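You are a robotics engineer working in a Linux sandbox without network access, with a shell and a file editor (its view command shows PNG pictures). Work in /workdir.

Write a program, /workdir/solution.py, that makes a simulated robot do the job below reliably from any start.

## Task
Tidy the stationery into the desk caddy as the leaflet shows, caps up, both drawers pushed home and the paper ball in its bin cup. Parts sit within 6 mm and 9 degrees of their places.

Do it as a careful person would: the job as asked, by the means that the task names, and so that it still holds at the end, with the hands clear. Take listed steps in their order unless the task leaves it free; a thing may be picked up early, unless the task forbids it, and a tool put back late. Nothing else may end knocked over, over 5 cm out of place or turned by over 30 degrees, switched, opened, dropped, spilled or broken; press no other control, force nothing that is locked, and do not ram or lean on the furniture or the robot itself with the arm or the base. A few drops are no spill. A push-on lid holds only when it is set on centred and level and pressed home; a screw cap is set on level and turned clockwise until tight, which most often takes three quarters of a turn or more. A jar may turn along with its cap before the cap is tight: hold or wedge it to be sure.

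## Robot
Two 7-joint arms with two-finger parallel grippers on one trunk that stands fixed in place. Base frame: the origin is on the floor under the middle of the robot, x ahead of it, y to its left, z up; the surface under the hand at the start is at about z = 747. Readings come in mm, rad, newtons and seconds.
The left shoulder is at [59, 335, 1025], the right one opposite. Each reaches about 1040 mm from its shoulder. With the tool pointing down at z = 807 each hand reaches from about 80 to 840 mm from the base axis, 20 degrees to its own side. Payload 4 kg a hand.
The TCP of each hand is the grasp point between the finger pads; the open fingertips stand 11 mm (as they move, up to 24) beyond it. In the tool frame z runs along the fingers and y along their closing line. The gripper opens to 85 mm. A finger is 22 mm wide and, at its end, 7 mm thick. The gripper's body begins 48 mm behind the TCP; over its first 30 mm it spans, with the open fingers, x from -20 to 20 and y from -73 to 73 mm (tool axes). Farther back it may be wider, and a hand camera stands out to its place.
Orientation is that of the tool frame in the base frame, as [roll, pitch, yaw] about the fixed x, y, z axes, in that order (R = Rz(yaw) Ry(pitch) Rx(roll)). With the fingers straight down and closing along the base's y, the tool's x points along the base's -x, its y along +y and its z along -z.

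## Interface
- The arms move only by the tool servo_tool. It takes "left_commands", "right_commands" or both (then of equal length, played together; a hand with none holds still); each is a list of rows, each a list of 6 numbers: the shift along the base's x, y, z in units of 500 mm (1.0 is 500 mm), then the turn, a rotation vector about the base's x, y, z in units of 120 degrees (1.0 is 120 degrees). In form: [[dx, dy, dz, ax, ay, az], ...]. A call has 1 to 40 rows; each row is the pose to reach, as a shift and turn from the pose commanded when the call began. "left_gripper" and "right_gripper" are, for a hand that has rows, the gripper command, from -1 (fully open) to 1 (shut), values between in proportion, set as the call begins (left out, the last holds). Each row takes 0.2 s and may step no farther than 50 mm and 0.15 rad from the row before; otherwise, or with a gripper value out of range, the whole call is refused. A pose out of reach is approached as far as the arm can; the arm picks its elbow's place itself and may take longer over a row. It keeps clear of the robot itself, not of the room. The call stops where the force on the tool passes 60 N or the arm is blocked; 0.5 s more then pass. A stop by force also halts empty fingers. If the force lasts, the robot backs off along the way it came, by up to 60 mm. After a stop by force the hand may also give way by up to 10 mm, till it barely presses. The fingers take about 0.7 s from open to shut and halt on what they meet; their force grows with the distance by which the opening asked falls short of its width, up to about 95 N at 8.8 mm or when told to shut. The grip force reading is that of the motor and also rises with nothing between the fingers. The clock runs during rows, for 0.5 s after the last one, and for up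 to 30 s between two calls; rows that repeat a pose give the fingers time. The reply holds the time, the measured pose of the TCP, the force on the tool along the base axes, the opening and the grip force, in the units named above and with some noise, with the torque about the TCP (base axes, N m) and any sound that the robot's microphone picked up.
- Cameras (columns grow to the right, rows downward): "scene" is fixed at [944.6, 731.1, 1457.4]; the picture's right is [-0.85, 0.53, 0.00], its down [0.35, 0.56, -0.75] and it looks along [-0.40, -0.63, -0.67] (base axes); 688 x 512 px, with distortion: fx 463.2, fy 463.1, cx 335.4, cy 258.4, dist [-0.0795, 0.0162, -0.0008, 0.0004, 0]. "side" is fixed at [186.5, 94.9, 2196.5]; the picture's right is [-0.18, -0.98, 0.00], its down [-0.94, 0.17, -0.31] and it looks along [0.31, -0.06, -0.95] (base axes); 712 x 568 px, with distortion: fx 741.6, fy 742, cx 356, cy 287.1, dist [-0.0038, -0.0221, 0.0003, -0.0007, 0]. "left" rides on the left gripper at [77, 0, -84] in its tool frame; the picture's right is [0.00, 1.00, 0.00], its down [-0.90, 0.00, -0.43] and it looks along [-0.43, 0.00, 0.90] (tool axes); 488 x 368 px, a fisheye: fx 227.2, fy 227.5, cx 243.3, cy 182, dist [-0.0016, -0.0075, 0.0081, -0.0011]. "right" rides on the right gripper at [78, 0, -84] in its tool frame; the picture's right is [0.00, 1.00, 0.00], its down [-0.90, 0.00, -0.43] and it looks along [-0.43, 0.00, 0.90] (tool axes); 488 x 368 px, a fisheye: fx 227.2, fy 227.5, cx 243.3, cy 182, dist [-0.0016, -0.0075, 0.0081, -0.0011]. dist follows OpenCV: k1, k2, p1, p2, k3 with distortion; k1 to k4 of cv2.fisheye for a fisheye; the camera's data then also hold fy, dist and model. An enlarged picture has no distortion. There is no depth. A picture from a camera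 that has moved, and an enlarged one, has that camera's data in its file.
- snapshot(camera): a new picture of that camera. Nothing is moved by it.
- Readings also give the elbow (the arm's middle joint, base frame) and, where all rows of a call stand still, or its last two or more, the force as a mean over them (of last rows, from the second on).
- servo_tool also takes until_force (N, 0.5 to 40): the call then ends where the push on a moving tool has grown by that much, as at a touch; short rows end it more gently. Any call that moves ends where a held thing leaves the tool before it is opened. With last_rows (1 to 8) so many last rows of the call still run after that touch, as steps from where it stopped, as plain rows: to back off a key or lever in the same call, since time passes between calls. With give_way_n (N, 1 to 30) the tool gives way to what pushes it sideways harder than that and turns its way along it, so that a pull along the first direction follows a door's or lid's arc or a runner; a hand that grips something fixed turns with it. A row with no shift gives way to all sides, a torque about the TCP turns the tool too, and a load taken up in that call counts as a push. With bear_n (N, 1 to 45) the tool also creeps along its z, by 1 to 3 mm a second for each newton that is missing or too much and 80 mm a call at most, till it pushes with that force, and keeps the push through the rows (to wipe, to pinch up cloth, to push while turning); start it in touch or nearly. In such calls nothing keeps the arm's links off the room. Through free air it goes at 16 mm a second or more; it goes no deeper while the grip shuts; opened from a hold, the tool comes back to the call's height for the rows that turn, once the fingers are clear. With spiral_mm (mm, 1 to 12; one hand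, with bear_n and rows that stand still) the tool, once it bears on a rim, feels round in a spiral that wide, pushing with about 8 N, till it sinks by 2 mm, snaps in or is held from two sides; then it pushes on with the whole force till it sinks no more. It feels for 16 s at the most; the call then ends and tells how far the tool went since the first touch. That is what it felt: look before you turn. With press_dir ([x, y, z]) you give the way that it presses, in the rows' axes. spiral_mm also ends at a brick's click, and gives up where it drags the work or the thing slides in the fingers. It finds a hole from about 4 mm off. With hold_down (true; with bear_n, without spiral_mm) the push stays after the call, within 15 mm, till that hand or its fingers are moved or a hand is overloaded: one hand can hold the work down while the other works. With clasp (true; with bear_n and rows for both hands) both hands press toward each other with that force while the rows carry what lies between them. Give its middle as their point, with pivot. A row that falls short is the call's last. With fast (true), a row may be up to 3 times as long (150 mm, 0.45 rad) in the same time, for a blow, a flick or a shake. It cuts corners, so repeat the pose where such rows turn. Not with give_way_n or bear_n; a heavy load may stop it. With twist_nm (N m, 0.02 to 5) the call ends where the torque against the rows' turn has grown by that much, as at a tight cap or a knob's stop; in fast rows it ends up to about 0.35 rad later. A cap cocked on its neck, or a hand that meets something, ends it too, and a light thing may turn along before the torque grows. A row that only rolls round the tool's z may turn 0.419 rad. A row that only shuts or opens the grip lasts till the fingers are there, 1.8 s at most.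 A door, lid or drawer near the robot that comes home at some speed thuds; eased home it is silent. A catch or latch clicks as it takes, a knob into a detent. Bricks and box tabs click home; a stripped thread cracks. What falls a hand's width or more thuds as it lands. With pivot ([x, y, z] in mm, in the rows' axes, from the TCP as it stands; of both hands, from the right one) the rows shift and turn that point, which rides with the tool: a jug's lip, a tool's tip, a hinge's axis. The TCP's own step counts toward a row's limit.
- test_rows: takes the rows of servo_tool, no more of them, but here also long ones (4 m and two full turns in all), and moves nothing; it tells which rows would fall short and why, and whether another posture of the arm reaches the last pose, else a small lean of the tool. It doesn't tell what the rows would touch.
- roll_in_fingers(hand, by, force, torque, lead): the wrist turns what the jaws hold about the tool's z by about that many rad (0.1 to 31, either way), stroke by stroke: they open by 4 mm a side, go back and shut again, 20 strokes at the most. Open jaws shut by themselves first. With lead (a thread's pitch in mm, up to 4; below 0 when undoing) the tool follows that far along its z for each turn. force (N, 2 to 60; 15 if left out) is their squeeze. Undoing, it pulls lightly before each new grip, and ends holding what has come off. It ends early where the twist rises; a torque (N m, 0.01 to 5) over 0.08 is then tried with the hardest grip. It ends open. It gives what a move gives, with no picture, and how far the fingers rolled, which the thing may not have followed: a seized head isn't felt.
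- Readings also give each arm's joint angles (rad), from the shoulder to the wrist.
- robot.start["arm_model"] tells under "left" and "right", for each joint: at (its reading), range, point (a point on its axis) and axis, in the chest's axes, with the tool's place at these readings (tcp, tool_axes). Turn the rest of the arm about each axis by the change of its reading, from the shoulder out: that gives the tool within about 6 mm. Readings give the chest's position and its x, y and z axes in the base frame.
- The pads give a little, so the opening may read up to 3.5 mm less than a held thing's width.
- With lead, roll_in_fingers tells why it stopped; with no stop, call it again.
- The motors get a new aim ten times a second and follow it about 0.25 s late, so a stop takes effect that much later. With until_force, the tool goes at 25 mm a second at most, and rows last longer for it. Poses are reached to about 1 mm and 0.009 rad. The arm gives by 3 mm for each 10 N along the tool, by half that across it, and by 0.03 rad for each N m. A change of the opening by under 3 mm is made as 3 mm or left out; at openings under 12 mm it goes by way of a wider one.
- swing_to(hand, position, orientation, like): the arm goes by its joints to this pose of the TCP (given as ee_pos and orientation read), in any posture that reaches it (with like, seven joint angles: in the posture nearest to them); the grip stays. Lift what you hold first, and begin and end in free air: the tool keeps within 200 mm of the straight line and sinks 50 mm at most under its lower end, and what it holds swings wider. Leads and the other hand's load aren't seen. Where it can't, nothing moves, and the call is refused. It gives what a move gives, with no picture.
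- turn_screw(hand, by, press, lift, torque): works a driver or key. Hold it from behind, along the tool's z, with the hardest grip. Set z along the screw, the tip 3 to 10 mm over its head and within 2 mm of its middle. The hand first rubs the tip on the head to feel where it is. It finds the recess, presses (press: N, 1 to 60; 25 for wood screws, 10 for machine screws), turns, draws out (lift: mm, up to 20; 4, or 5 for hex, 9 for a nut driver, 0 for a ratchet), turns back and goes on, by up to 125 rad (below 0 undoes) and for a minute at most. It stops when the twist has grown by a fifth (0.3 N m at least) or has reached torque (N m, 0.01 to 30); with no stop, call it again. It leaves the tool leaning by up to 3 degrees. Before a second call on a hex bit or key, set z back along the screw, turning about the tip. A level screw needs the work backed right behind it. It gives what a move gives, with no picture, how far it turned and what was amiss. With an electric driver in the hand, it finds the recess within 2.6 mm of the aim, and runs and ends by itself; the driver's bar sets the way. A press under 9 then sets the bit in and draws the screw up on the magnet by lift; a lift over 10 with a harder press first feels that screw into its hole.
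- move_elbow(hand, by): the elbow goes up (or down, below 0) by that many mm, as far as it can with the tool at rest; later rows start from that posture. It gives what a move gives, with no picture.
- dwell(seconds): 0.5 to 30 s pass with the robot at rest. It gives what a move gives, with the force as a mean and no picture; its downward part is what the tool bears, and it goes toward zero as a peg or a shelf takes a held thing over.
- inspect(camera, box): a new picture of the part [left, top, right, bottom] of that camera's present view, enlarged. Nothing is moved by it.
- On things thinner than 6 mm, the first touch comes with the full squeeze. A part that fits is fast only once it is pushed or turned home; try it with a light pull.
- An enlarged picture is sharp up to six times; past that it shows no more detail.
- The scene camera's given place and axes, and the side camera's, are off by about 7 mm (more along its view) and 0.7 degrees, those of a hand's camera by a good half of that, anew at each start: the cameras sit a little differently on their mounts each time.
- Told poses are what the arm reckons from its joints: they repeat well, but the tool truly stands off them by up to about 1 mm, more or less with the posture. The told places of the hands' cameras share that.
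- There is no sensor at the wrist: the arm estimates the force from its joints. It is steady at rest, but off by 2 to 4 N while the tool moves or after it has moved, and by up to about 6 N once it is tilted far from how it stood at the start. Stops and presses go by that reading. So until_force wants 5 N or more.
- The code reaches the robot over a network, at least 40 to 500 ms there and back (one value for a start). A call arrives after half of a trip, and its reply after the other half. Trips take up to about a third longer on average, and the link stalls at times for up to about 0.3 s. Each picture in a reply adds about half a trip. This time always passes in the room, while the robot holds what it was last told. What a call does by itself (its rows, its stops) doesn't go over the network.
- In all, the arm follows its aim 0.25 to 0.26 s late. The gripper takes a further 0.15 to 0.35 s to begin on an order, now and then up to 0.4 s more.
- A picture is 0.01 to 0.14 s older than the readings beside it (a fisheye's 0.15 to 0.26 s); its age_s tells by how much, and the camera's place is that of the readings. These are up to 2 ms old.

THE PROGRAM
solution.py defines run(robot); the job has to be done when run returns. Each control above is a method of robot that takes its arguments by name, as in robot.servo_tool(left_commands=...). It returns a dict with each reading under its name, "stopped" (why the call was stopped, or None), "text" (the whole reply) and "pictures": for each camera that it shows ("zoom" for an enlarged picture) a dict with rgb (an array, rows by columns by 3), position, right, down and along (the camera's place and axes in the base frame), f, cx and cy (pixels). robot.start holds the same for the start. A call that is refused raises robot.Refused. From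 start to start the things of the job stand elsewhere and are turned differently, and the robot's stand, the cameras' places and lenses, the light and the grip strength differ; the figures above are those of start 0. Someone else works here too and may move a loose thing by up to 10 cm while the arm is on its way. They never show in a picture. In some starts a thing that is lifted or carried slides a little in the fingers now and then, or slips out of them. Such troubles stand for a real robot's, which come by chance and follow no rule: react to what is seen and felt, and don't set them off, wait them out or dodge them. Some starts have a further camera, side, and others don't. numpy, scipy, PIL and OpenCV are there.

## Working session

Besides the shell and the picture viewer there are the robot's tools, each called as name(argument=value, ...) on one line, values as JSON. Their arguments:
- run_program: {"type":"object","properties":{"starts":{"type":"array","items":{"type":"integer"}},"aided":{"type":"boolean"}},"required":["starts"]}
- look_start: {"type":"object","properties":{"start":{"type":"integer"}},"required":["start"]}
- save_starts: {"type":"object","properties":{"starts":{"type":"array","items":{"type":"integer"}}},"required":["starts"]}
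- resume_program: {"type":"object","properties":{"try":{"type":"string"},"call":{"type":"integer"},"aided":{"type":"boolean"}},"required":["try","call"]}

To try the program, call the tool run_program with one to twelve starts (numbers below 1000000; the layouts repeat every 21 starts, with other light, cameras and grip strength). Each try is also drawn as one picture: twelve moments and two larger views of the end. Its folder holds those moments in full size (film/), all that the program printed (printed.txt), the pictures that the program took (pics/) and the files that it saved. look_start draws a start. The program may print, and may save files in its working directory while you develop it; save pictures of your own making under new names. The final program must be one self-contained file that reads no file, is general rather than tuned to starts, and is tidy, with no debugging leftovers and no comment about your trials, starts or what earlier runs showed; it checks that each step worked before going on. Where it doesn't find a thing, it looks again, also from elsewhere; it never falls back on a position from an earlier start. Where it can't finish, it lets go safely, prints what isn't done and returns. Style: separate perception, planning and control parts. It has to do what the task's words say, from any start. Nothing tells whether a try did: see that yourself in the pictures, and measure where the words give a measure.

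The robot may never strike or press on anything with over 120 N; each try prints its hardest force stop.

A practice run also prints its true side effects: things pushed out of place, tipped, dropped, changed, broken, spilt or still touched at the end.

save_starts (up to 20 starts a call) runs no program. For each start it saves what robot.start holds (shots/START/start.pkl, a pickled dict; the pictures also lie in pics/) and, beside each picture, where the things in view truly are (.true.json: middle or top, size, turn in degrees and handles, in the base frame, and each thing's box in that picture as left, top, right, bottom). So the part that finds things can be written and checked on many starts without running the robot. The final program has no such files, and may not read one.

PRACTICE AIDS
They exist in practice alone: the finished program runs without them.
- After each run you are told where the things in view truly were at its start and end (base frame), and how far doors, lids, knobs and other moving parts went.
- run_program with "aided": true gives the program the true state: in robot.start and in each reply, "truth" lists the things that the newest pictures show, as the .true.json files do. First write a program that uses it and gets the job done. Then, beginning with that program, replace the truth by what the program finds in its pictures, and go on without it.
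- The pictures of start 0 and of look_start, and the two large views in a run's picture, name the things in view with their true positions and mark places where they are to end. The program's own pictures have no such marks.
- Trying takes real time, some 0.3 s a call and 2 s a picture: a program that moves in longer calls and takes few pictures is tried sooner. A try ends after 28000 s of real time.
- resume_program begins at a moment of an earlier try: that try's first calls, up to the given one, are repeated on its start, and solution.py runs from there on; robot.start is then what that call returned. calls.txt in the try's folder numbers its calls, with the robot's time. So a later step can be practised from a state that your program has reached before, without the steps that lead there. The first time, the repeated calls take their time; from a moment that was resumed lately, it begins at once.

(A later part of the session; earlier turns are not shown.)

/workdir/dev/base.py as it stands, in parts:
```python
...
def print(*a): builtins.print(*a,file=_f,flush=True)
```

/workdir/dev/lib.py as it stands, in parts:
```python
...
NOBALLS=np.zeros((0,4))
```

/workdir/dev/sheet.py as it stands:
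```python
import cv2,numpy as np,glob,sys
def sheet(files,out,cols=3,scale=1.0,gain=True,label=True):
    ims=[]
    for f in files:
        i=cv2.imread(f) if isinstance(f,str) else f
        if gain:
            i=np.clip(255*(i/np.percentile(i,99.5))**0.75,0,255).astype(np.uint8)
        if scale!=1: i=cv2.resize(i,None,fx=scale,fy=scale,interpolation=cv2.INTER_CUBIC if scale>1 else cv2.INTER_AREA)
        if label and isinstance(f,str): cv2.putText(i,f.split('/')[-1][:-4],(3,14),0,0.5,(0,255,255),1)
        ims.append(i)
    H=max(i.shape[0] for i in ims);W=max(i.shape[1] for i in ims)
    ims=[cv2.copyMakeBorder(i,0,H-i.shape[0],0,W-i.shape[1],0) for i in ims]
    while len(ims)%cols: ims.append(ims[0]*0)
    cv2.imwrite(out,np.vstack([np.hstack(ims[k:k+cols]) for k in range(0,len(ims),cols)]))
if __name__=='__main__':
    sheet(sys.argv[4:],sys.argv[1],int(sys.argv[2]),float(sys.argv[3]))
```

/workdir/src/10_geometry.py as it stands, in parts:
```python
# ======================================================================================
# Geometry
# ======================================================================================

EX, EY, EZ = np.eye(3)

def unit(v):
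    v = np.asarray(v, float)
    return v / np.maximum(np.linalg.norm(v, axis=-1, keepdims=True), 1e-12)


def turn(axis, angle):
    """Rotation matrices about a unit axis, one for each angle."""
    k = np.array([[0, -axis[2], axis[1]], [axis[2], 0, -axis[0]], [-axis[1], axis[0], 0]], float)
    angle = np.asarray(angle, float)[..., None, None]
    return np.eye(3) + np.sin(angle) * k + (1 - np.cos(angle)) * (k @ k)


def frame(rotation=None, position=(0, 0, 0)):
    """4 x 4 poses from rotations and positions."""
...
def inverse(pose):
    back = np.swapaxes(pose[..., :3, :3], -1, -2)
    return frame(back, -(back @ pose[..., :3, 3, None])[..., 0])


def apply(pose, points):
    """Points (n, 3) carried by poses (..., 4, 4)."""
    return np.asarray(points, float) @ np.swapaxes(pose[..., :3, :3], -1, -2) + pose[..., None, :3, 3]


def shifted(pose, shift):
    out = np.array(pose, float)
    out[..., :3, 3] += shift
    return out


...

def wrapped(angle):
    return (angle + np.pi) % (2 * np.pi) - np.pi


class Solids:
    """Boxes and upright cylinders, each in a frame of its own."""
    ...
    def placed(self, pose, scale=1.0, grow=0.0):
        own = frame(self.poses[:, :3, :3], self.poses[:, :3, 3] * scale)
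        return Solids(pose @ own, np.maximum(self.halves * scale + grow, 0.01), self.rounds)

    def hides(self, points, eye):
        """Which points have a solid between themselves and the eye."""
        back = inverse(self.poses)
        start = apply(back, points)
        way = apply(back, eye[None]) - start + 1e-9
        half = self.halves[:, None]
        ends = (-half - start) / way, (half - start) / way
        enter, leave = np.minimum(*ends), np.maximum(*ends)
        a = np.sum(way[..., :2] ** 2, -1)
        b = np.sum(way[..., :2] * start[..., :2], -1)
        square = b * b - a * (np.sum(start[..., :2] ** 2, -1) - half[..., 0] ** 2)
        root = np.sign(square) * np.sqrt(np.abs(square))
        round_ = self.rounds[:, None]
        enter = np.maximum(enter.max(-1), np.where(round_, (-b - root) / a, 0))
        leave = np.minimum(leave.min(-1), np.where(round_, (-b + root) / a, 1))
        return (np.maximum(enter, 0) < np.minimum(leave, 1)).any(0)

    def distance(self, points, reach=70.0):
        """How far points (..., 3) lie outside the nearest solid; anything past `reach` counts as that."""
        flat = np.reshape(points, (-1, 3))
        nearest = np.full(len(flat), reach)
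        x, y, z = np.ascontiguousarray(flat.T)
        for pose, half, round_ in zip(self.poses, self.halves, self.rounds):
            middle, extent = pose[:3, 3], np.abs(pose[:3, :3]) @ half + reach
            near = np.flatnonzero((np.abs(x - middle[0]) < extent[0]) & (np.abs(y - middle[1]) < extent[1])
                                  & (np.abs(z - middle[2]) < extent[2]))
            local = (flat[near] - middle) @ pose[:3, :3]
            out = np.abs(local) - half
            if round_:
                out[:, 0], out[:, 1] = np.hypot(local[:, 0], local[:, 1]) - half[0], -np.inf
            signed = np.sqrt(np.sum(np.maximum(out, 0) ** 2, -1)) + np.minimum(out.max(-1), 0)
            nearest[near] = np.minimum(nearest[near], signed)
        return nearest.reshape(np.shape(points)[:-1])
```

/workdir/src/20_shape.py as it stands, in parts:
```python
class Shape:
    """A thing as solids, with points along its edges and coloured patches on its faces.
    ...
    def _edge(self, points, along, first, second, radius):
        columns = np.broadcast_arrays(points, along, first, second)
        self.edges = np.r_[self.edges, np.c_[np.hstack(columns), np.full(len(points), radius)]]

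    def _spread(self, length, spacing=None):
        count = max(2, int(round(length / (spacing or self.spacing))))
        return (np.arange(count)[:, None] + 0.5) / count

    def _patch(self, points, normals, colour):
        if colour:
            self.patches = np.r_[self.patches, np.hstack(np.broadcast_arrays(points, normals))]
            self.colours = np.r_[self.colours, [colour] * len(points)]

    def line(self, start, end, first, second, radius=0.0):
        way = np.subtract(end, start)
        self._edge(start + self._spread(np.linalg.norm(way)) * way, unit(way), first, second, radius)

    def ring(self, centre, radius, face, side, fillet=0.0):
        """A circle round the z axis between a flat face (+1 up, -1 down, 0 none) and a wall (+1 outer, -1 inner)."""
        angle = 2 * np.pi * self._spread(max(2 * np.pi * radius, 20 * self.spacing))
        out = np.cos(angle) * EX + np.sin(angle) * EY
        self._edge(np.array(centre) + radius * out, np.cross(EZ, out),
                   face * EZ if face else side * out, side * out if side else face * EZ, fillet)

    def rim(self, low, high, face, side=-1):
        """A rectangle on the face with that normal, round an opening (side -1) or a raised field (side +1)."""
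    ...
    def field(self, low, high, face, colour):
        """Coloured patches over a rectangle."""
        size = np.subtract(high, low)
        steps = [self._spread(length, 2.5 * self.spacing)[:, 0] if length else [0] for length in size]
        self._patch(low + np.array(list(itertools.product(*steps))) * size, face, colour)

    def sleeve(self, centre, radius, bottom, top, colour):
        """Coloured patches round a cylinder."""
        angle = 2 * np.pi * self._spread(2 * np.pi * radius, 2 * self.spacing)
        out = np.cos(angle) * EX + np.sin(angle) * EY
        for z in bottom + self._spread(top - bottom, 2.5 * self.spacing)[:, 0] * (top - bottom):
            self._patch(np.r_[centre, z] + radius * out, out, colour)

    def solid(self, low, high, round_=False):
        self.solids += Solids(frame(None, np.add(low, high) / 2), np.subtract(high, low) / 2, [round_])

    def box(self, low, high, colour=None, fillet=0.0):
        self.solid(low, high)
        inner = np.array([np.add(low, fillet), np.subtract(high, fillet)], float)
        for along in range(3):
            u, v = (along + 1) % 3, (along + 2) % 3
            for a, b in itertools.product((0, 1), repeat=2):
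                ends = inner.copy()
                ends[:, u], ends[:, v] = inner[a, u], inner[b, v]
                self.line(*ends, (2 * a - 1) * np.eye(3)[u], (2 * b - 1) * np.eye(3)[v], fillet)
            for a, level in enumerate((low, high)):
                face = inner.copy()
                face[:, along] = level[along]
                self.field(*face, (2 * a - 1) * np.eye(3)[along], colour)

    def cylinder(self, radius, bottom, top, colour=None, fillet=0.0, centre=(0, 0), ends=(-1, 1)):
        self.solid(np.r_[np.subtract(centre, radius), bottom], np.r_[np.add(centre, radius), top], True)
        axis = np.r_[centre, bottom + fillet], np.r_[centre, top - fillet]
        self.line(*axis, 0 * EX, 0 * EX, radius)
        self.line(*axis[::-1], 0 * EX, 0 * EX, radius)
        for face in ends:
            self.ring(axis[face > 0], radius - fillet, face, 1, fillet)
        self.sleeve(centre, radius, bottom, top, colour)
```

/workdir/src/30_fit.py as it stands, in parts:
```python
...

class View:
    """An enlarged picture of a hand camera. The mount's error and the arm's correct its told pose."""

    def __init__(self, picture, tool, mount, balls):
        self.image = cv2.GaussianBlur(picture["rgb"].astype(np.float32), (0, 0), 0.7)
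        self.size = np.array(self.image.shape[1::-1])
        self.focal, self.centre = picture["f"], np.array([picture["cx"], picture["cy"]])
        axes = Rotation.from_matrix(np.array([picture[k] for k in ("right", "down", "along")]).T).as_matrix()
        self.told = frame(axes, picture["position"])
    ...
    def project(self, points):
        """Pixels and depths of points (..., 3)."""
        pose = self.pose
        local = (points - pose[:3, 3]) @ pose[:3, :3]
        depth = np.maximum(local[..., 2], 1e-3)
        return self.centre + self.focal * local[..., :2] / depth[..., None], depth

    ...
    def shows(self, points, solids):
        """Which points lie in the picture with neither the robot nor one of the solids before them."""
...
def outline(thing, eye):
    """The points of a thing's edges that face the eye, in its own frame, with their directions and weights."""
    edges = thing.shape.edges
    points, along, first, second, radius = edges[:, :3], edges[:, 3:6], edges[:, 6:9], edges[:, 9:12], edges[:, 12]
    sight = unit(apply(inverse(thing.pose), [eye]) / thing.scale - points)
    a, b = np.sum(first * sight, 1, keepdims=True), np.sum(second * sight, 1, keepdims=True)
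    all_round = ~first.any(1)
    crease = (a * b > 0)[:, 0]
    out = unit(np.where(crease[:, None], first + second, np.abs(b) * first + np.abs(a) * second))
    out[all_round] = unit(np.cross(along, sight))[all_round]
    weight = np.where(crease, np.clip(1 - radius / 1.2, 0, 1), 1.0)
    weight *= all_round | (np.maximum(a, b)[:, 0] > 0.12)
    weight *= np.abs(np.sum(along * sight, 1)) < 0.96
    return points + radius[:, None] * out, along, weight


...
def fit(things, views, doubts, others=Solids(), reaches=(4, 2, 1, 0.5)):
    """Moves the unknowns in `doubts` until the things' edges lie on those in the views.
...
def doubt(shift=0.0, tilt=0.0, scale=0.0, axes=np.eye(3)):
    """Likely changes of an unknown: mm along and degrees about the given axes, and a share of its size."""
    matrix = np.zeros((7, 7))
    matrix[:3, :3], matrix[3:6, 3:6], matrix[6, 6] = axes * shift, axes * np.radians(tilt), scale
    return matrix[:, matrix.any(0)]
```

View /workdir/my/a.png

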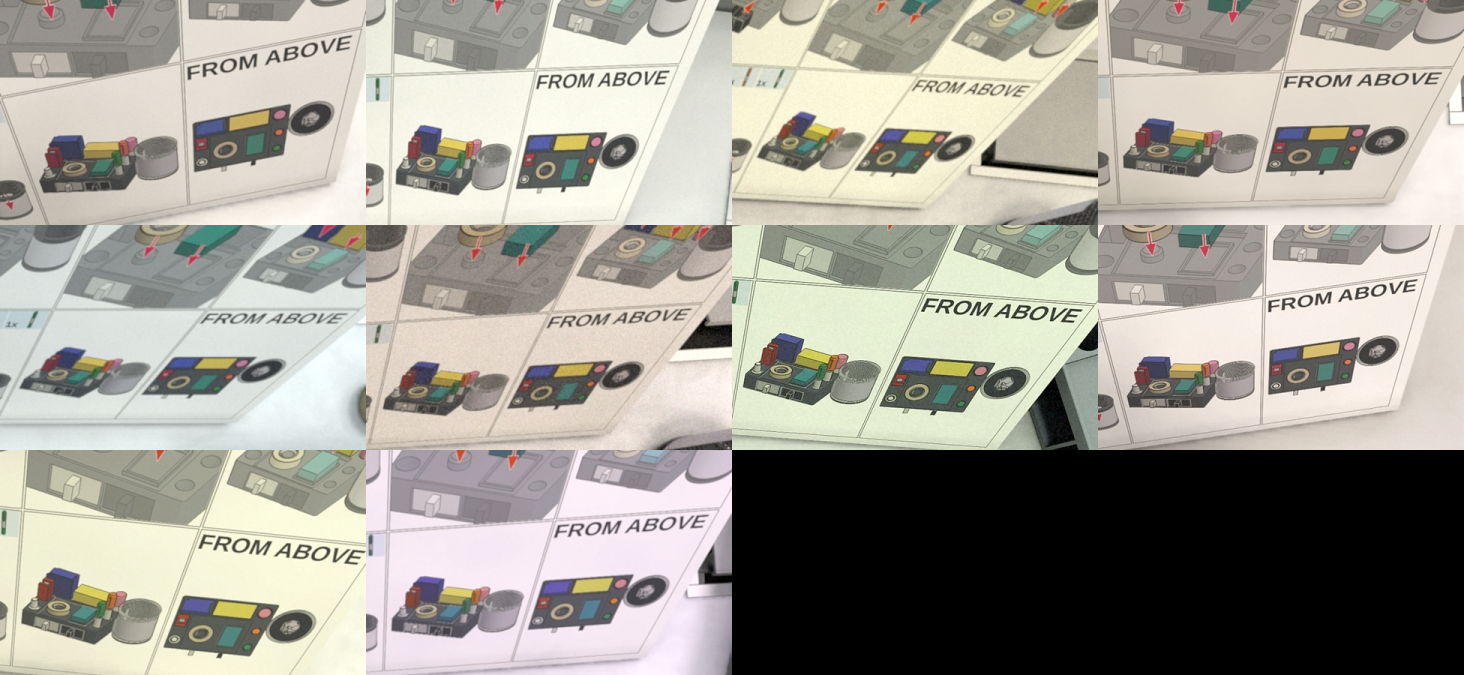

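```bash
cd /workdir
python3 - <<'E'
s=open('src/10_geometry.py').read()
old=s[s.index("    def hides(self"):s.index("    def distance(self")]
new='''    def spans(self, starts, ends):
        """Where the ways from starts to ends enter and leave each solid, as shares of the way."""
        back = inverse(self.poses)
        start = apply(back, starts)
        way = apply(back, ends) - start + 1e-9
        half = self.halves[:, None]
        faces = (-half - start) / way, (half - start) / way
        enter, leave = np.minimum(*faces).max(-1), np.maximum(*faces).min(-1)
        a = np.sum(way[..., :2] ** 2, -1)
        b = np.sum(way[..., :2] * start[..., :2], -1)
        square = b * b - a * (np.sum(start[..., :2] ** 2, -1) - half[..., 0] ** 2)
        root = np.sign(square) * np.sqrt(np.abs(square))
        round_ = self.rounds[:, None]
        return (np.where(round_, np.maximum(enter, (-b - root) / a), enter),
                np.where(round_, np.minimum(leave, (-b + root) / a), leave))

    def hides(self, points, eye):
        """Which points have a solid between themselves and the eye."""
        enter, leave = self.spans(points, eye[None])
        return (np.maximum(enter, 0) < np.minimum(leave, 1)).any(0)

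    def bounds(self):
        """The lowest and the highest corner of the box round all solids."""
        axes = self.poses[:, :3, :3]
        boxed = np.sum(np.abs(axes) * self.halves[:, None], -1)
        rounded = np.linalg.norm(axes[..., :2], axis=-1) * self.halves[:, :1] + np.abs(axes[..., 2]) * self.halves[:, 2:]
        extent = np.where(self.rounds[:, None], rounded, boxed)
        return np.min(self.poses[:, :3, 3] - extent, 0), np.max(self.poses[:, :3, 3] + extent, 0)

'''
s=s.replace(old,new)
s=s.replace('''        x, y, z = np.ascontiguousarray(flat.T)
        for pose, half, round_ in zip(self.poses, self.halves, self.rounds):
            middle, extent = pose[:3, 3], np.abs(pose[:3, :3]) @ half + reach
            near =''','''        x, y, z = across = np.ascontiguousarray(flat.T)
        low, high = across.min(1, initial=np.inf), across.max(1, initial=-np.inf)
        for pose, half, round_ in zip(self.poses, self.halves, self.rounds):
            middle, extent = pose[:3, 3], np.abs(pose[:3, :3]) @ half + reach
            if np.any((middle + extent < low) | (middle - extent > high)):
                continue
            near =''')
s=s.replace('''def wrapped(angle):
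    return (angle + np.pi) % (2 * np.pi) - np.pi
''','''def aligning(own, wanted):
    """The shortest rotation that turns one direction into another."""
    return Rotation.align_vectors([wanted], [own])[0].as_matrix()


def grid(*ranges):
    """All combinations of the given coordinates, as rows."""
    return np.stack(np.meshgrid(*ranges, indexing="ij"), -1).reshape(-1, len(ranges)).astype(float)
''')
open('src/10_geometry.py','w').write(s)

s=open('src/20_shape.py').read()
s='''# ======================================================================================
# The caddy and its parts (mm, at nominal size; the whole kit shares one measured scale)
# ======================================================================================

'''+s
s=s.replace("self._patch(low + np.array(list(itertools.product(*steps))) * size, face, colour)","self._patch(low + grid(*steps) * size, face, colour)")
s=s.replace('''    def box(self, low, high, colour=None, fillet=0.0):''','''    def post(self, centre, radius, bottom, top):
        self.solid(np.r_[np.subtract(centre, radius), bottom], np.r_[np.add(centre, radius), top], True)

    def disc(self, centre, radius, face, colour):
        """Coloured patches on a circle that faces up (+1) or down (-1)."""
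        angle = 2 * np.pi * self._spread(10, 1)
        self._patch(centre + radius * (np.cos(angle) * EX + np.sin(angle) * EY), face * EZ, colour)

    def sphere(self, centre, radius, colour):
        self.post(centre[:2], radius, centre[2] - radius, centre[2] + radius)
        height = 2 * self._spread(60, 1) - 1
        angle = 2.4 * np.arange(60)[:, None]
        out = np.sqrt(1 - height ** 2) * (np.cos(angle) * EX + np.sin(angle) * EY) + height * EZ
        self._edge(centre + 0 * out, out, 0 * EX, 0 * EX, radius)
        self._patch(centre + radius * out, out, colour)

    def box(self, low, high, colour=None, fillet=0.0):''')
s=s.replace("        self.solid(np.r_[np.subtract(centre, radius), bottom], np.r_[np.add(centre, radius), top], True)\n        axis","        self.post(centre, radius, bottom, top)\n        axis")
open('src/20_shape.py','w').write(s)
E
cat > src/22_kit.py <<'E'
CADDY_TOP, TRAY, FLOOR, FRONT = 51.4, 43.9, 5.0, -69.3
CUP, PEG = (132.4, 19.3), (-27.8, -21.0)
POCKETS = {"punch": ((-86.25, 28.05), (-26.9, 66.3)), "memo block": ((-23.87, 28.05), (52.72, 66.3)),
           "stapler": ((-86.25, -7.45), (-61.44, 25.0))}
HOLES = {"correction fluid": ((-73.85, -43.0), 12.23), "paste stick": ((71.0, 47.1), 13.38),
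         "orange marker": ((73.9, 0.0), 9.0), "green marker": ((73.9, -44.0), 9.0)}
BAYS = {"grey drawer": -29.73, "black drawer": 29.73}


def caddy_shape():
    """x runs toward the bin cup; the drawers open toward -y."""
    shape, half = Shape(), np.array([89.3, -FRONT])
    shape.solid(np.r_[-half, 0], np.r_[half, TRAY])
    for low, high in ((-half, (-58, half[1])), ((58, FRONT), half), ((-58, 25), (58, half[1])), ((-58, FRONT), (58, -66))):
        shape.solid(np.r_[low, TRAY], np.r_[high, CADDY_TOP])
    for out, along in ((EX, EY), (-EX, EY), (EY, EX), (-EY, EX)):
        side, run = out * np.r_[half, 0], along * np.r_[half - 4, 0]
        shape.line(side - run, side + run, -EZ, out)
        top = side - 1.2 * out + (CADDY_TOP - 1.2) * EZ
        shape.line(top - run, top + run, EZ, out, 1.2)
    for a, b in itertools.product((-1, 1), repeat=2):
        corner = (half - 4) * (a, b)
        shape.line(np.r_[corner, 4], np.r_[corner, 49], a * EX, b * EY, 4.0)
    for low, high in [*POCKETS.values(), ((-58, -66), (58, 25))]:
        shape.rim(np.r_[low, CADDY_TOP], np.r_[high, CADDY_TOP], EZ)
    shape.rim((-58, -66, TRAY), (58, 25, TRAY), EZ, 1)
    shape.field((-55, -62, TRAY), (55, 20, TRAY), EZ, "dark")
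    for x in (-74, 74):
        shape.field((x - 10, -62, CADDY_TOP), (x + 10, 62, CADDY_TOP), EZ, "dark")
    for centre, radius in HOLES.values():
        shape.ring(np.r_[centre, CADDY_TOP], radius, 1, -1)
    for x in BAYS.values():
        shape.rim((x - 28.23, FRONT, 5.3), (x + 28.23, FRONT, 40.75), -EY)
    shape.ring(np.r_[PEG, 56.25], 8.53, 1, 0)
    shape.ring(np.r_[PEG, 53.4], 11.43, 1, 1)
    shape.post(PEG, 10.0, TRAY, 56.25)
    shape.rim((12.5, -48.8, 48.5), (47.0, 6.8, 48.5), EZ)
    shape.ring(np.r_[CUP, 94.3], 41.4, 1, 1, 2.0)
    shape.ring(np.r_[CUP, 1.0], 40.0, -1, 1)
    for spin in turn(EZ, np.radians(np.arange(0, 360, 30))):
        shape.solids += Solids(frame(spin, np.r_[CUP, 48] + 40.3 * spin[:, 0]), (1.7, 11.3, 48.2), [False])
    return shape


def drawer_shape(colour):
    """The knob points to -y."""
    shape = Shape()
    shape.box((-27.1, -37, 0), (27.1, 53.7, 34), fillet=0.3)
    shape.solids = Solids()
    for low, high in (((-27.1, -37, 0), (27.1, 53.7, 2)), ((-27.1, -37, 0), (27.1, -34.9, 34)),
                      ((-27.1, 51.4, 0), (27.1, 53.7, 34)), ((-27.1, -37, 0), (-24.9, 53.7, 34)),
                      ((24.9, -37, 0), (27.1, 53.7, 34))):
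        shape.solid(low, high)
    shape.rim((-24.9, -35.1, 34), (24.9, 51.3, 34), EZ)
    shape.box((-4.65, -53.5, 8.2), (4.65, -36, 28.6), colour, 1.1)
    for x, z, face in ((27.1, 0, EX), (-27.1, 0, -EX)):
        shape.field((x, -35, 3), (x, 52, 31), face, colour)
    for y, face in ((-37, -EY), (53.7, EY)):
        shape.field((-25, y, 3), (25, y, 31), face, colour)
    for z, face in ((0, -EZ), (2, EZ)):
        shape.field((-24, -34, z), (24, 50, z), face, colour)
    return shape


def punch_shape():
    """The sole is at z = 0, the lever's rod toward +y."""
    shape = Shape()
    shape.box((-49.4, -27.8, 0), (49.4, 27.8, 5), "blue", 1.5)
    shape.solid((-47, -22, 4), (47, 24, 9))
    shape.box((-50, -22.2, 9), (-45.9, 25.9, 30), None, 1.3)
    shape.box((45.9, -22.2, 9), (50, 25.9, 30), None, 1.3)
    shape.box((-49.3, -27.1, 28.5), (49.3, 21.2, 35), None, 2.0)
    shape.edges = shape.edges[(np.abs(shape.edges[:, 0]) > 31) | (shape.edges[:, 1] < 15) | (shape.edges[:, 2] < 20)]
    shape.field((-47, -25, 35), (47, -6, 35), EZ, "blue")
    shape.line((-31.3, -4.4, 34.6), (31.3, -4.4, 34.6), EZ, EY)
    for side in (-1, 1):
        shape.field((side * 50, -20, 11), (side * 50, 23, 28), side * EX, "blue")
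        shape.line((side * 31.3, -4.4, 34.6), (side * 31.3, 19, 34.6), EZ, -side * EX)
        shape.line((-side * 30, 19, 28), (side * 30, 19, 28), 0 * EX, 0 * EX, 1.7)
    shape.solids.halves[-1, 1], shape.solids.poses[-1, 1, 3] = 11.35, -15.75
    shape.solid((-49.3, -4.4, 28.5), (-31.3, 21.2, 35))
    shape.solid((31.3, -4.4, 28.5), (49.3, 21.2, 35))
    shape.solid((-32, 18.3, 27.3), (32, 19.7, 28.7))
    return shape


def stapler_shape():
    """The sole is at z = 0, the hinge toward +x."""
    shape = Shape()
    shape.box((-46.7, -10.35, 0), (46.7, 10.35, 5.8), "red", 1.8)
    shape.box((-46.8, -10.35, 18.3), (46.8, 10.35, 28.4), "red", 3.0)
    shape.box((23.3, -10.3, 4.5), (46.9, 10.3, 21), None, 1.1)
    shape.box((-43, -7.4, 13), (24, 7.4, 21), None, 0.3)
    for side in (-1, 1):
        for x in (26, 39):
            shape.field((x, side * 10.3, 7), (x + 5, side * 10.3, 17), side * EY, "red hinge")
        shape.field((-42, side * 7.4, 13.5), (20, side * 7.4, 16), side * EY, "steel")
    return shape


def block_shape(half_x, half_y, height, colour):
    shape = Shape()
    shape.box((-half_x, -half_y, 0), (half_x, half_y, height), colour, 0.2)
    return shape


def tape_shape():
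    shape = Shape()
    shape.cylinder(23.95, 0, 15.3, "beige", 0.3)
    for face, z in ((-1, 0), (1, 15.3)):
        shape.ring((0, 0, z), 12.16, face, -1)
        shape.disc((0, 0, z), 19, face, "beige")
    return shape


def paste_shape():
    shape = Shape()
    shape.cylinder(12.35, 0, 94, None, 1.3)
    shape.sleeve((0, 0), 12.35, 0, 14, "pink")
    shape.sleeve((0, 0), 12.35, 62, 94, "pink")
    shape.disc((0, 0, 94), 7, 1, "pink")
    shape.disc((0, 0, 0), 7, -1, "pink")
    return shape


def fluid_shape():
    shape = Shape(2.0)
    shape.cylinder(11.5, 0, 41, None, 1.5, ends=(-1,))
    shape.cylinder(6.9, 46, 71.2, "pale", 0.7)
    shape.post((0, 0), 8, 41, 46)
    shape.sleeve((0, 0), 11.5, 37, 41, "pale")
    shape.disc((0, 0, 71.2), 4, 1, "pale")
    return shape


def marker_shape(colour):
    """The cap is the upper part."""
    shape = Shape()
    shape.cylinder(7.95, 0, 82, None, 1.5, ends=(-1,))
    shape.cylinder(8.4, 83, 126.7, None, 2.5, ends=(1,))
    shape.sleeve((0, 0), 7.95, 2, 36, colour)
    shape.sleeve((0, 0), 8.4, 88, 124, colour)
    shape.sleeve((0, 0), 7.95, 81.8, 83.1, "band")
    for z in (80.5, 84.4):
        shape.ring((0, 0, z), 7.95, 0, 1)
    return shape


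def ball_shape():
    shape = Shape()
    shape.sphere(np.array([0, 0, 16.0]), 16.5, "crumpled")
    return shape


ROUND = 24
ANY_SIDE = (EZ, -EZ, EX, -EX, EY, -EY)
ON_END = np.array([-EZ, -EX, EY]).T


@dataclass(eq=False)
class Kind:
    """What is known of a part, and where the leaflet puts it."""
    name: str
    shape: Shape
    seat: np.ndarray = None      # its pose in the caddy
    depth: float = 0.0           # how far it goes into the caddy
    pinches: tuple = ()          # closing axes, each with the box of the part that the pads may bear on
    ups: tuple = (EZ,)           # its axes that can point up while it rests, the usual one first
    steady: int = 1              # so many of those are fit to set it down on
    turns: int = 1               # so many turns about its z look alike
    squeeze: float = 2.0         # how far under its width the jaws are told to go
    way: np.ndarray = field(default_factory=lambda: EZ)    # out of its seat


def leaflet_steps():
    """The parts in the order of the leaflet's steps."""
    whole = ((-200,) * 3, (200,) * 3)
    flat = ((EX, whole), (EY, whole), (EZ, whole))
    across = flat[:1]

    def in_pocket(name, shape, rotation=np.eye(3)):
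        low, high = shape.solids.placed(frame(rotation)).bounds()
        seat = frame(rotation, np.r_[np.mean(POCKETS[name], 0) - (low + high)[:2] / 2, FLOOR - low[2]])
        return name, shape, seat, CADDY_TOP - FLOOR

    def in_hole(name, shape):
        return name, shape, frame(None, np.r_[HOLES[name][0], FLOOR]), CADDY_TOP - FLOOR

    def drawer(name, colour):
        front = ((-30, -60, 0), (30, -34, 40))
        return Kind(name, drawer_shape(colour), frame(None, (BAYS[name], FRONT + 37, 5.9)), 90.7,
                    ((EX, whole), (EY, front)), ANY_SIDE, 4, way=-EY)

    def marker(colour):
        return Kind(*in_hole(colour + " marker", marker_shape(colour)), across, (EY, EZ), 1, ROUND)

    return [
        [drawer("grey drawer", "pale"), drawer("black drawer", "dark")],
        [Kind("staple box", block_shape(16.3, 26.8, 19.1, "teal"), frame(None, (29.75, -21.0, TRAY)), 4.6,
              flat, ANY_SIDE, 6, 2, 1.5),
         Kind("tape", tape_shape(), frame(None, np.r_[PEG, TRAY]), 12.4, across, (EZ, EY), 1, ROUND)],
        [Kind(*in_pocket("punch", punch_shape(), ON_END), flat[1:], ANY_SIDE, 4, squeeze=3.0),
         Kind(*in_pocket("memo block", block_shape(36.3, 17.2, 72.8, "yellow")), flat, ANY_SIDE, 6, 2, 2.5),
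         Kind(*in_hole("paste stick", paste_shape()), across, (EZ, EY), 2, ROUND)],
        [Kind(*in_hole("correction fluid", fluid_shape()), across, (EZ, EY), 2, ROUND),
         Kind(*in_pocket("stapler", stapler_shape(), ON_END), flat[1:], (EZ, EY, -EY, -EX, -EZ), 4, squeeze=2.5)],
        [Kind("paper ball", ball_shape(), frame(None, np.r_[CUP, 4.0]), 92.3,
              ((EX, ((-20, -4, 12), (20, 4, 20))),), (EZ,), 1, ROUND, 4.0),
         marker("orange"), marker("green")]]


class Unknown:
    """A pose and a size that fits to the pictures may change."""

    def __init__(self, pose=None, scale=1.0):
        self.pose = np.eye(4) if pose is None else np.array(pose)
        self.scale = scale


class Thing(Unknown):
    """The caddy or one of the parts, as the robot believes it to be."""

    def __init__(self, kind, pose=None, scale=1.0):
        super().__init__(pose, scale)
        self.kind, self.shape = kind, kind.shape
        self.known = pose is not None
        self.seated = False

    def solids(self, grow=0.0):
        return self.shape.solids.placed(self.pose, self.scale, grow)

    @property
    def middle(self):
        return apply(self.pose, [np.mean(self.shape.solids.bounds(), 0) * self.scale])[0]

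    @property
    def radius(self):
        low, high = self.shape.solids.bounds()
        return np.linalg.norm(high - low) / 2 * self.scale

    def resting(self, up, yaws):
        """Its poses with that axis up and its middle over the origin of a level top, at each of the yaws."""
        tipped = frame(aligning(up, EZ))
        low, high = self.shape.solids.placed(tipped, self.scale).bounds()
        return frame(turn(EZ, yaws)) @ shifted(tipped, -np.r_[(low + high)[:2] / 2, low[2]])
E
python3 - <<'E'
s=open('/workdir/src/30_fit.py').read()
s=s[s.index("class View:"):]
s='''# ======================================================================================
# Perception
# ======================================================================================

'''+s
s=s.replace('''    out[all_round] = unit(np.cross(along, sight))[all_round]
''','''    lean = radius[:, None] * thing.scale / np.linalg.norm(eye - thing.pose[:3, 3])
    out[all_round] = unit(unit(np.cross(along, sight)) + lean * sight)[all_round]
''')
open('/workdir/src/30_fit.py','w').write(s)
s=open('/workdir/src/20_shape.py').read(); print('ok')
E
cat > dev/sv.py <<'E'
exec(open('/workdir/dev/lib.py').read())
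from sheet import sheet
SURVEYS=sorted(glob.glob('/workdir/runs/01[01]_start*/views.pkl'))
KINDS={k.name:k for st in leaflet_steps() for k in st}; KINDS['caddy']=Kind('caddy',caddy_shape())
def survey_truth(V):
    seen=[]
    for v in V:
        for t in v['truth'] or []:
            if not any(u['name']==t['name'] and u['centre']==t['centre'] for u in seen): seen.append(t)
    return seen
NAMES={'desk caddy':'caddy','pocket punch':'punch','pocket stapler':'stapler','sticky tape':'tape'}
def true_things(T):
    c=[t for t in T if t['name']=='desk caddy'][0]; s=c['size'][0]/263.5
    Z=np.mean([t['foot_top_z'][0] for t in T if t['name'] in('pocket punch','pocket stapler','memo block','staple box')]); out={}
    dr=sorted([t for t in T if t['name']=='clip drawer'],key=lambda t:t['centre'][1])
    mk=sorted([t for t in T if t['name']=='board marker'],key=lambda t:t['yaw'])
    for t in T:
        if 'leaflet' in t['name'] or 'flap' in t['name']: continue
        n=NAMES.get(t['name'],t['name']); R=turn(EZ,np.radians(t['yaw'])); p=np.r_[t['centre'][:2],Z]
        if n=='clip drawer': n='black drawer' if t is dr[0] else 'grey drawer'
        if n=='caddy': p=p-R[:,0]*42*s+[0,0,t['centre'][2]-48.2*s-Z]
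        if n=='board marker':
            n='green marker' if t is mk[0] else 'orange marker'; R=R@turn(EX,-np.pi/2); p=p+EZ*8.3*s-R[:,2]*63.4*s
        out[n]=Thing(KINDS[n],frame(R,p),s)
    return out,Z,s
E
cat > dev/t_col.py <<'E'
exec(open('/workdir/dev/sv.py').read())
import collections
st=collections.defaultdict(list); ims=[]
for f in SURVEYS:
    V=pickle.load(open(f,'rb')); th,Z,s=true_things(survey_truth(V))
    mounts={h:Unknown() for h in('left','right')}
    for v in V: v['v']=View(v['pic'],v['tool'][v['hand']],mounts[v['hand']],NOBALLS)
    tiles=[v for v in V if v['tag']=='tile']
    big=[t for n,t in th.items() if n in('caddy','punch','memo block','staple box','stapler','black drawer')]
    fit(big,[v['v'] for v in tiles],{m:doubt(3,.4) for m in mounts.values()},reaches=(6,4,2,1.5))
    white={h:np.median(np.concatenate([v['v'].image[::8,::8].reshape(-1,3) for v in tiles if v['hand']==h]),0) for h in mounts}
    print(f[-12:-10],white,[int(np.median(v['v'].image)) for v in tiles],'grain',np.round(np.median([v['v'].grain for v in tiles]),1))
    for v in V:
        if 'at' not in v: continue
        t=min(th.values(),key=lambda t:np.linalg.norm(t.middle-v['at'])); w=v['v']
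        oth=sum((u.solids(1) for u in th.values() if u is not t),Solids())
        sup=fit([t],[w],{w.error:doubt(1,.1)},oth,reaches=(2,1))[0]; st[t.kind.name,'sup'].append([sup,0,0])
        hsv=cv2.cvtColor(w.image/white[v['hand']].astype(np.float32),cv2.COLOR_RGB2HSV)
        P=apply(t.pose,t.shape.patches[:,:3]*s); N=t.shape.patches[:,3:]@t.pose[:3,:3].T; eye=w.pose[:3,3]
        ok=np.sum(N*unit(eye-P),1)>.3; ok[ok]=w.shows(P[ok]+N[ok]*.5,oth+t.solids(-.5))
        for c in set(t.shape.colours[ok]):
            px=w.project(P[ok&(t.shape.colours==c)])[0].round().astype(int); x=hsv[px[:,1],px[:,0]]; x[:,0]=np.where((x[:,0]>300),x[:,0]-360,x[:,0]); st[t.kind.name,c].append(np.median(x,0))
for k in sorted(st):
    a=np.array(st[k]); print(k,len(a),*[np.percentile(a[:,i],[0,10,50,90,100]) for i in range(1 if k[1]=='sup' else 3)])
E
time python3 dev/t_col.py
```

```text
ok
42 {'left': array([128.16, 124.3 , 116.51], dtype=float32), 'right': array([151.99, 146.8 , 138.52], dtype=float32)} [143, 158, 140, 107, 114, 101, 148, 150, 152, 107, 129, 126] grain 1.8
44 {'left': array([122.94, 118.56,  98.86], dtype=float32), 'right': array([127.32, 124.96, 105.91], dtype=float32)} [111, 119, 114, 105, 108, 88, 129, 134, 118, 107, 83, 91] grain 1.9
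45 {'left': array([123.56, 126.25, 118.82], dtype=float32), 'right': array([116.52, 118.87, 114.43], dtype=float32)} [124, 143, 128, 107, 114, 112, 132, 132, 131, 98, 88, 92] grain 1.3
46 {'left': array([150.62, 149.44, 135.45], dtype=float32), 'right': array([151.77, 145.94, 132.06], dtype=float32)} [135, 155, 157, 135, 133, 143, 166, 159, 141, 132, 129, 109] grain 1.5
47 {'left': array([109.12, 106.87,  95.37], dtype=float32), 'right': array([98.63, 95.83, 85.98], dtype=float32)} [96, 109, 110, 108, 88, 98, 108, 98, 100, 82, 71, 78] grain 1.7
55 {'left': array([149.71, 142.95, 133.3 ], dtype=float32), 'right': array([155.86, 145.61, 138.78], dtype=float32)} [151, 157, 158, 119, 129, 116, 174, 165, 156, 117, 127, 127] grain 1.4
56 {'left': array([101.38, 107.62, 106.49], dtype=float32), 'right': array([100.78, 101.68,  96.28], dtype=float32)} [105, 129, 122, 102, 95, 75, 119, 112, 115, 79, 83, 74] grain 1.1
57 {'left': array([113.29, 105.94,  98.83], dtype=float32), 'right': array([119.53, 109.14, 105.49], dtype=float32)} [110, 123, 116, 97, 93, 70, 118, 121, 124, 87, 82, 91] grain 1.6
58 {'left': array([101.06, 106.87,  91.98], dtype=float32), 'right': array([113.99, 114.84,  98.15], dtype=float32)} [98, 107, 116, 88, 99, 78, 122, 120, 128, 79, 78, 88] grain 1.4
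59 {'left': array([120.08, 127.17, 113.44], dtype=float32), 'right': array([127.83, 137.82, 126.2 ], dtype=float32)} [114, 132, 129, 113, 118, 97, 142, 140, 149, 114, 101, 104] grain 1.1
60 {'left': array([121.8 , 114.74, 108.02], dtype=float32), 'right': array([113.44, 107.69, 102.26], dtype=float32)} [121, 123, 128, 88, 100, 87, 124, 114, 119, 83, 82, 96] grain 1.0
61 {'left': array([156.47, 157.09, 136.88], dtype=float32), 'right': array([130.19, 128.37, 111.04], dtype=float32)} [155, 149, 153, 143, 144, 138, 142, 142, 139, 99, 77, 82] grain 1.3
62 {'left': array([153.7 , 143.35, 154.34], dtype=float32), 'right': array([160.84, 149.5 , 157.64], dtype=float32)} [146, 173, 179, 127, 143, 125, 178, 191, 161, 94, 117, 127] grain 1.1
('black drawer', np.str_('dark')) 33 [169.26 210.11 218.88 229.84 239.89] [0.03 0.05 0.08 0.1  0.15] [0.21 0.28 0.4  0.55 1.03]
('black drawer', 'sup') 33 [0.13 0.59 0.68 0.79 0.82]
('caddy', np.str_('dark')) 46 [211.22 213.84 217.29 222.31 223.72] [0.12 0.13 0.16 0.19 0.21] [0.37 0.45 0.53 0.62 0.7 ]
('caddy', 'sup') 46 [0.26 0.67 0.77 0.85 0.9 ]
('correction fluid', np.str_('pale')) 33 [ 49.36 146.47 208.79 222.35 226.86] [0.02 0.02 0.04 0.06 0.09] [0.76 0.91 1.13 1.58 1.71]
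('correction fluid', 'sup') 33 [0.33 0.55 0.63 0.75 0.78]
('green marker', np.str_('band')) 33 [134.89 189.09 217.5  228.17 235.41] [0.05 0.06 0.08 0.11 0.34] [0.24 0.28 0.34 0.41 1.11]
('green marker', np.str_('green')) 33 [129.05 129.77 131.76 144.04 145.66] [0.44 0.53 0.56 0.63 0.72] [0.57 0.68 0.77 0.88 0.96]
('green marker', 'sup') 33 [0.16 0.67 0.77 0.85 0.89]
('grey drawer', np.str_('pale')) 35 [ 61.67 109.02 212.24 225.84 235.12] [0.02 0.03 0.04 0.06 0.11] [0.36 0.63 0.84 1.02 1.32]
('grey drawer', 'sup') 35 [0.56 0.6  0.69 0.74 0.8 ]
('memo block', 'sup') 36 [0.25 0.8  0.87 0.91 0.93]
('memo block', np.str_('yellow')) 36 [47.99 49.35 55.33 58.49 60.19] [0.47 0.49 0.56 0.68 0.73] [0.78 0.81 1.14 1.47 1.54]
('orange marker', np.str_('band')) 23 [ 20.09 131.55 214.67 229.8  239.89] [0.03 0.04 0.08 0.11 0.72] [0.27 0.31 0.37 0.44 1.  ]
('orange marker', np.str_('orange')) 23 [15.07 17.72 19.58 26.26 27.26] [0.62 0.66 0.75 0.8  0.86] [0.97 1.06 1.27 1.37 1.65]
('orange marker', 'sup') 23 [0.36 0.59 0.75 0.82 0.83]
('paper ball', np.str_('crumpled')) 32 [ 63.92 232.87 251.51 262.43 272.45] [0.04 0.05 0.07 0.1  0.11] [0.66 0.82 1.05 1.24 1.54]
('paper ball', 'sup') 32 [0.28 0.33 0.44 0.52 0.67]
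('paste stick', np.str_('pink')) 37 [-37.06 -31.53 -20.71 -10.64  -8.76] [0.28 0.3  0.35 0.39 0.41] [0.79 0.83 1.01 1.38 1.5 ]
('paste stick', 'sup') 37 [0.2  0.6  0.77 0.82 0.89]
('punch', np.str_('blue')) 38 [231.33 232.45 234.29 240.88 241.51] [0.44 0.49 0.55 0.6  0.62] [0.74 0.84 1.18 1.33 1.4 ]
('punch', 'sup') 38 [0.54 0.64 0.71 0.79 0.82]
('staple box', 'sup') 39 [0.77 0.82 0.87 0.9  0.95]
('staple box', np.str_('teal')) 39 [172.39 175.09 189.04 193.44 195.53] [0.48 0.54 0.6  0.69 0.72] [0.64 0.72 0.86 0.99 1.13]
('stapler', np.str_('red')) 45 [-14.13 -11.43  -0.83   7.07  13.46] [0.41 0.54 0.66 0.74 0.86] [0.53 0.66 0.89 1.19 1.37]
('stapler', np.str_('red hinge')) 17 [-12.79 -11.04  -0.67   5.28   7.62] [0.37 0.48 0.54 0.61 0.62] [0.5  0.55 0.69 0.81 0.93]
('stapler', np.str_('steel')) 11 [-17.96 -15.77  -2.26   3.95   4.67] [0.2  0.21 0.3  0.38 0.39] [0.31 0.35 0.47 0.73 0.77]
('stapler', 'sup') 45 [0.57 0.68 0.78 0.83 0.87]
('tape', np.str_('beige')) 37 [36.07 38.33 45.69 49.66 53.11] [0.11 0.17 0.22 0.24 0.26] [0.57 0.71 1.05 1.24 1.46]
('tape', 'sup') 37 [0.24 0.69 0.77 0.83 0.87]
real	0m20.351s
user	0m20.238s
sys	0m0.341s
```

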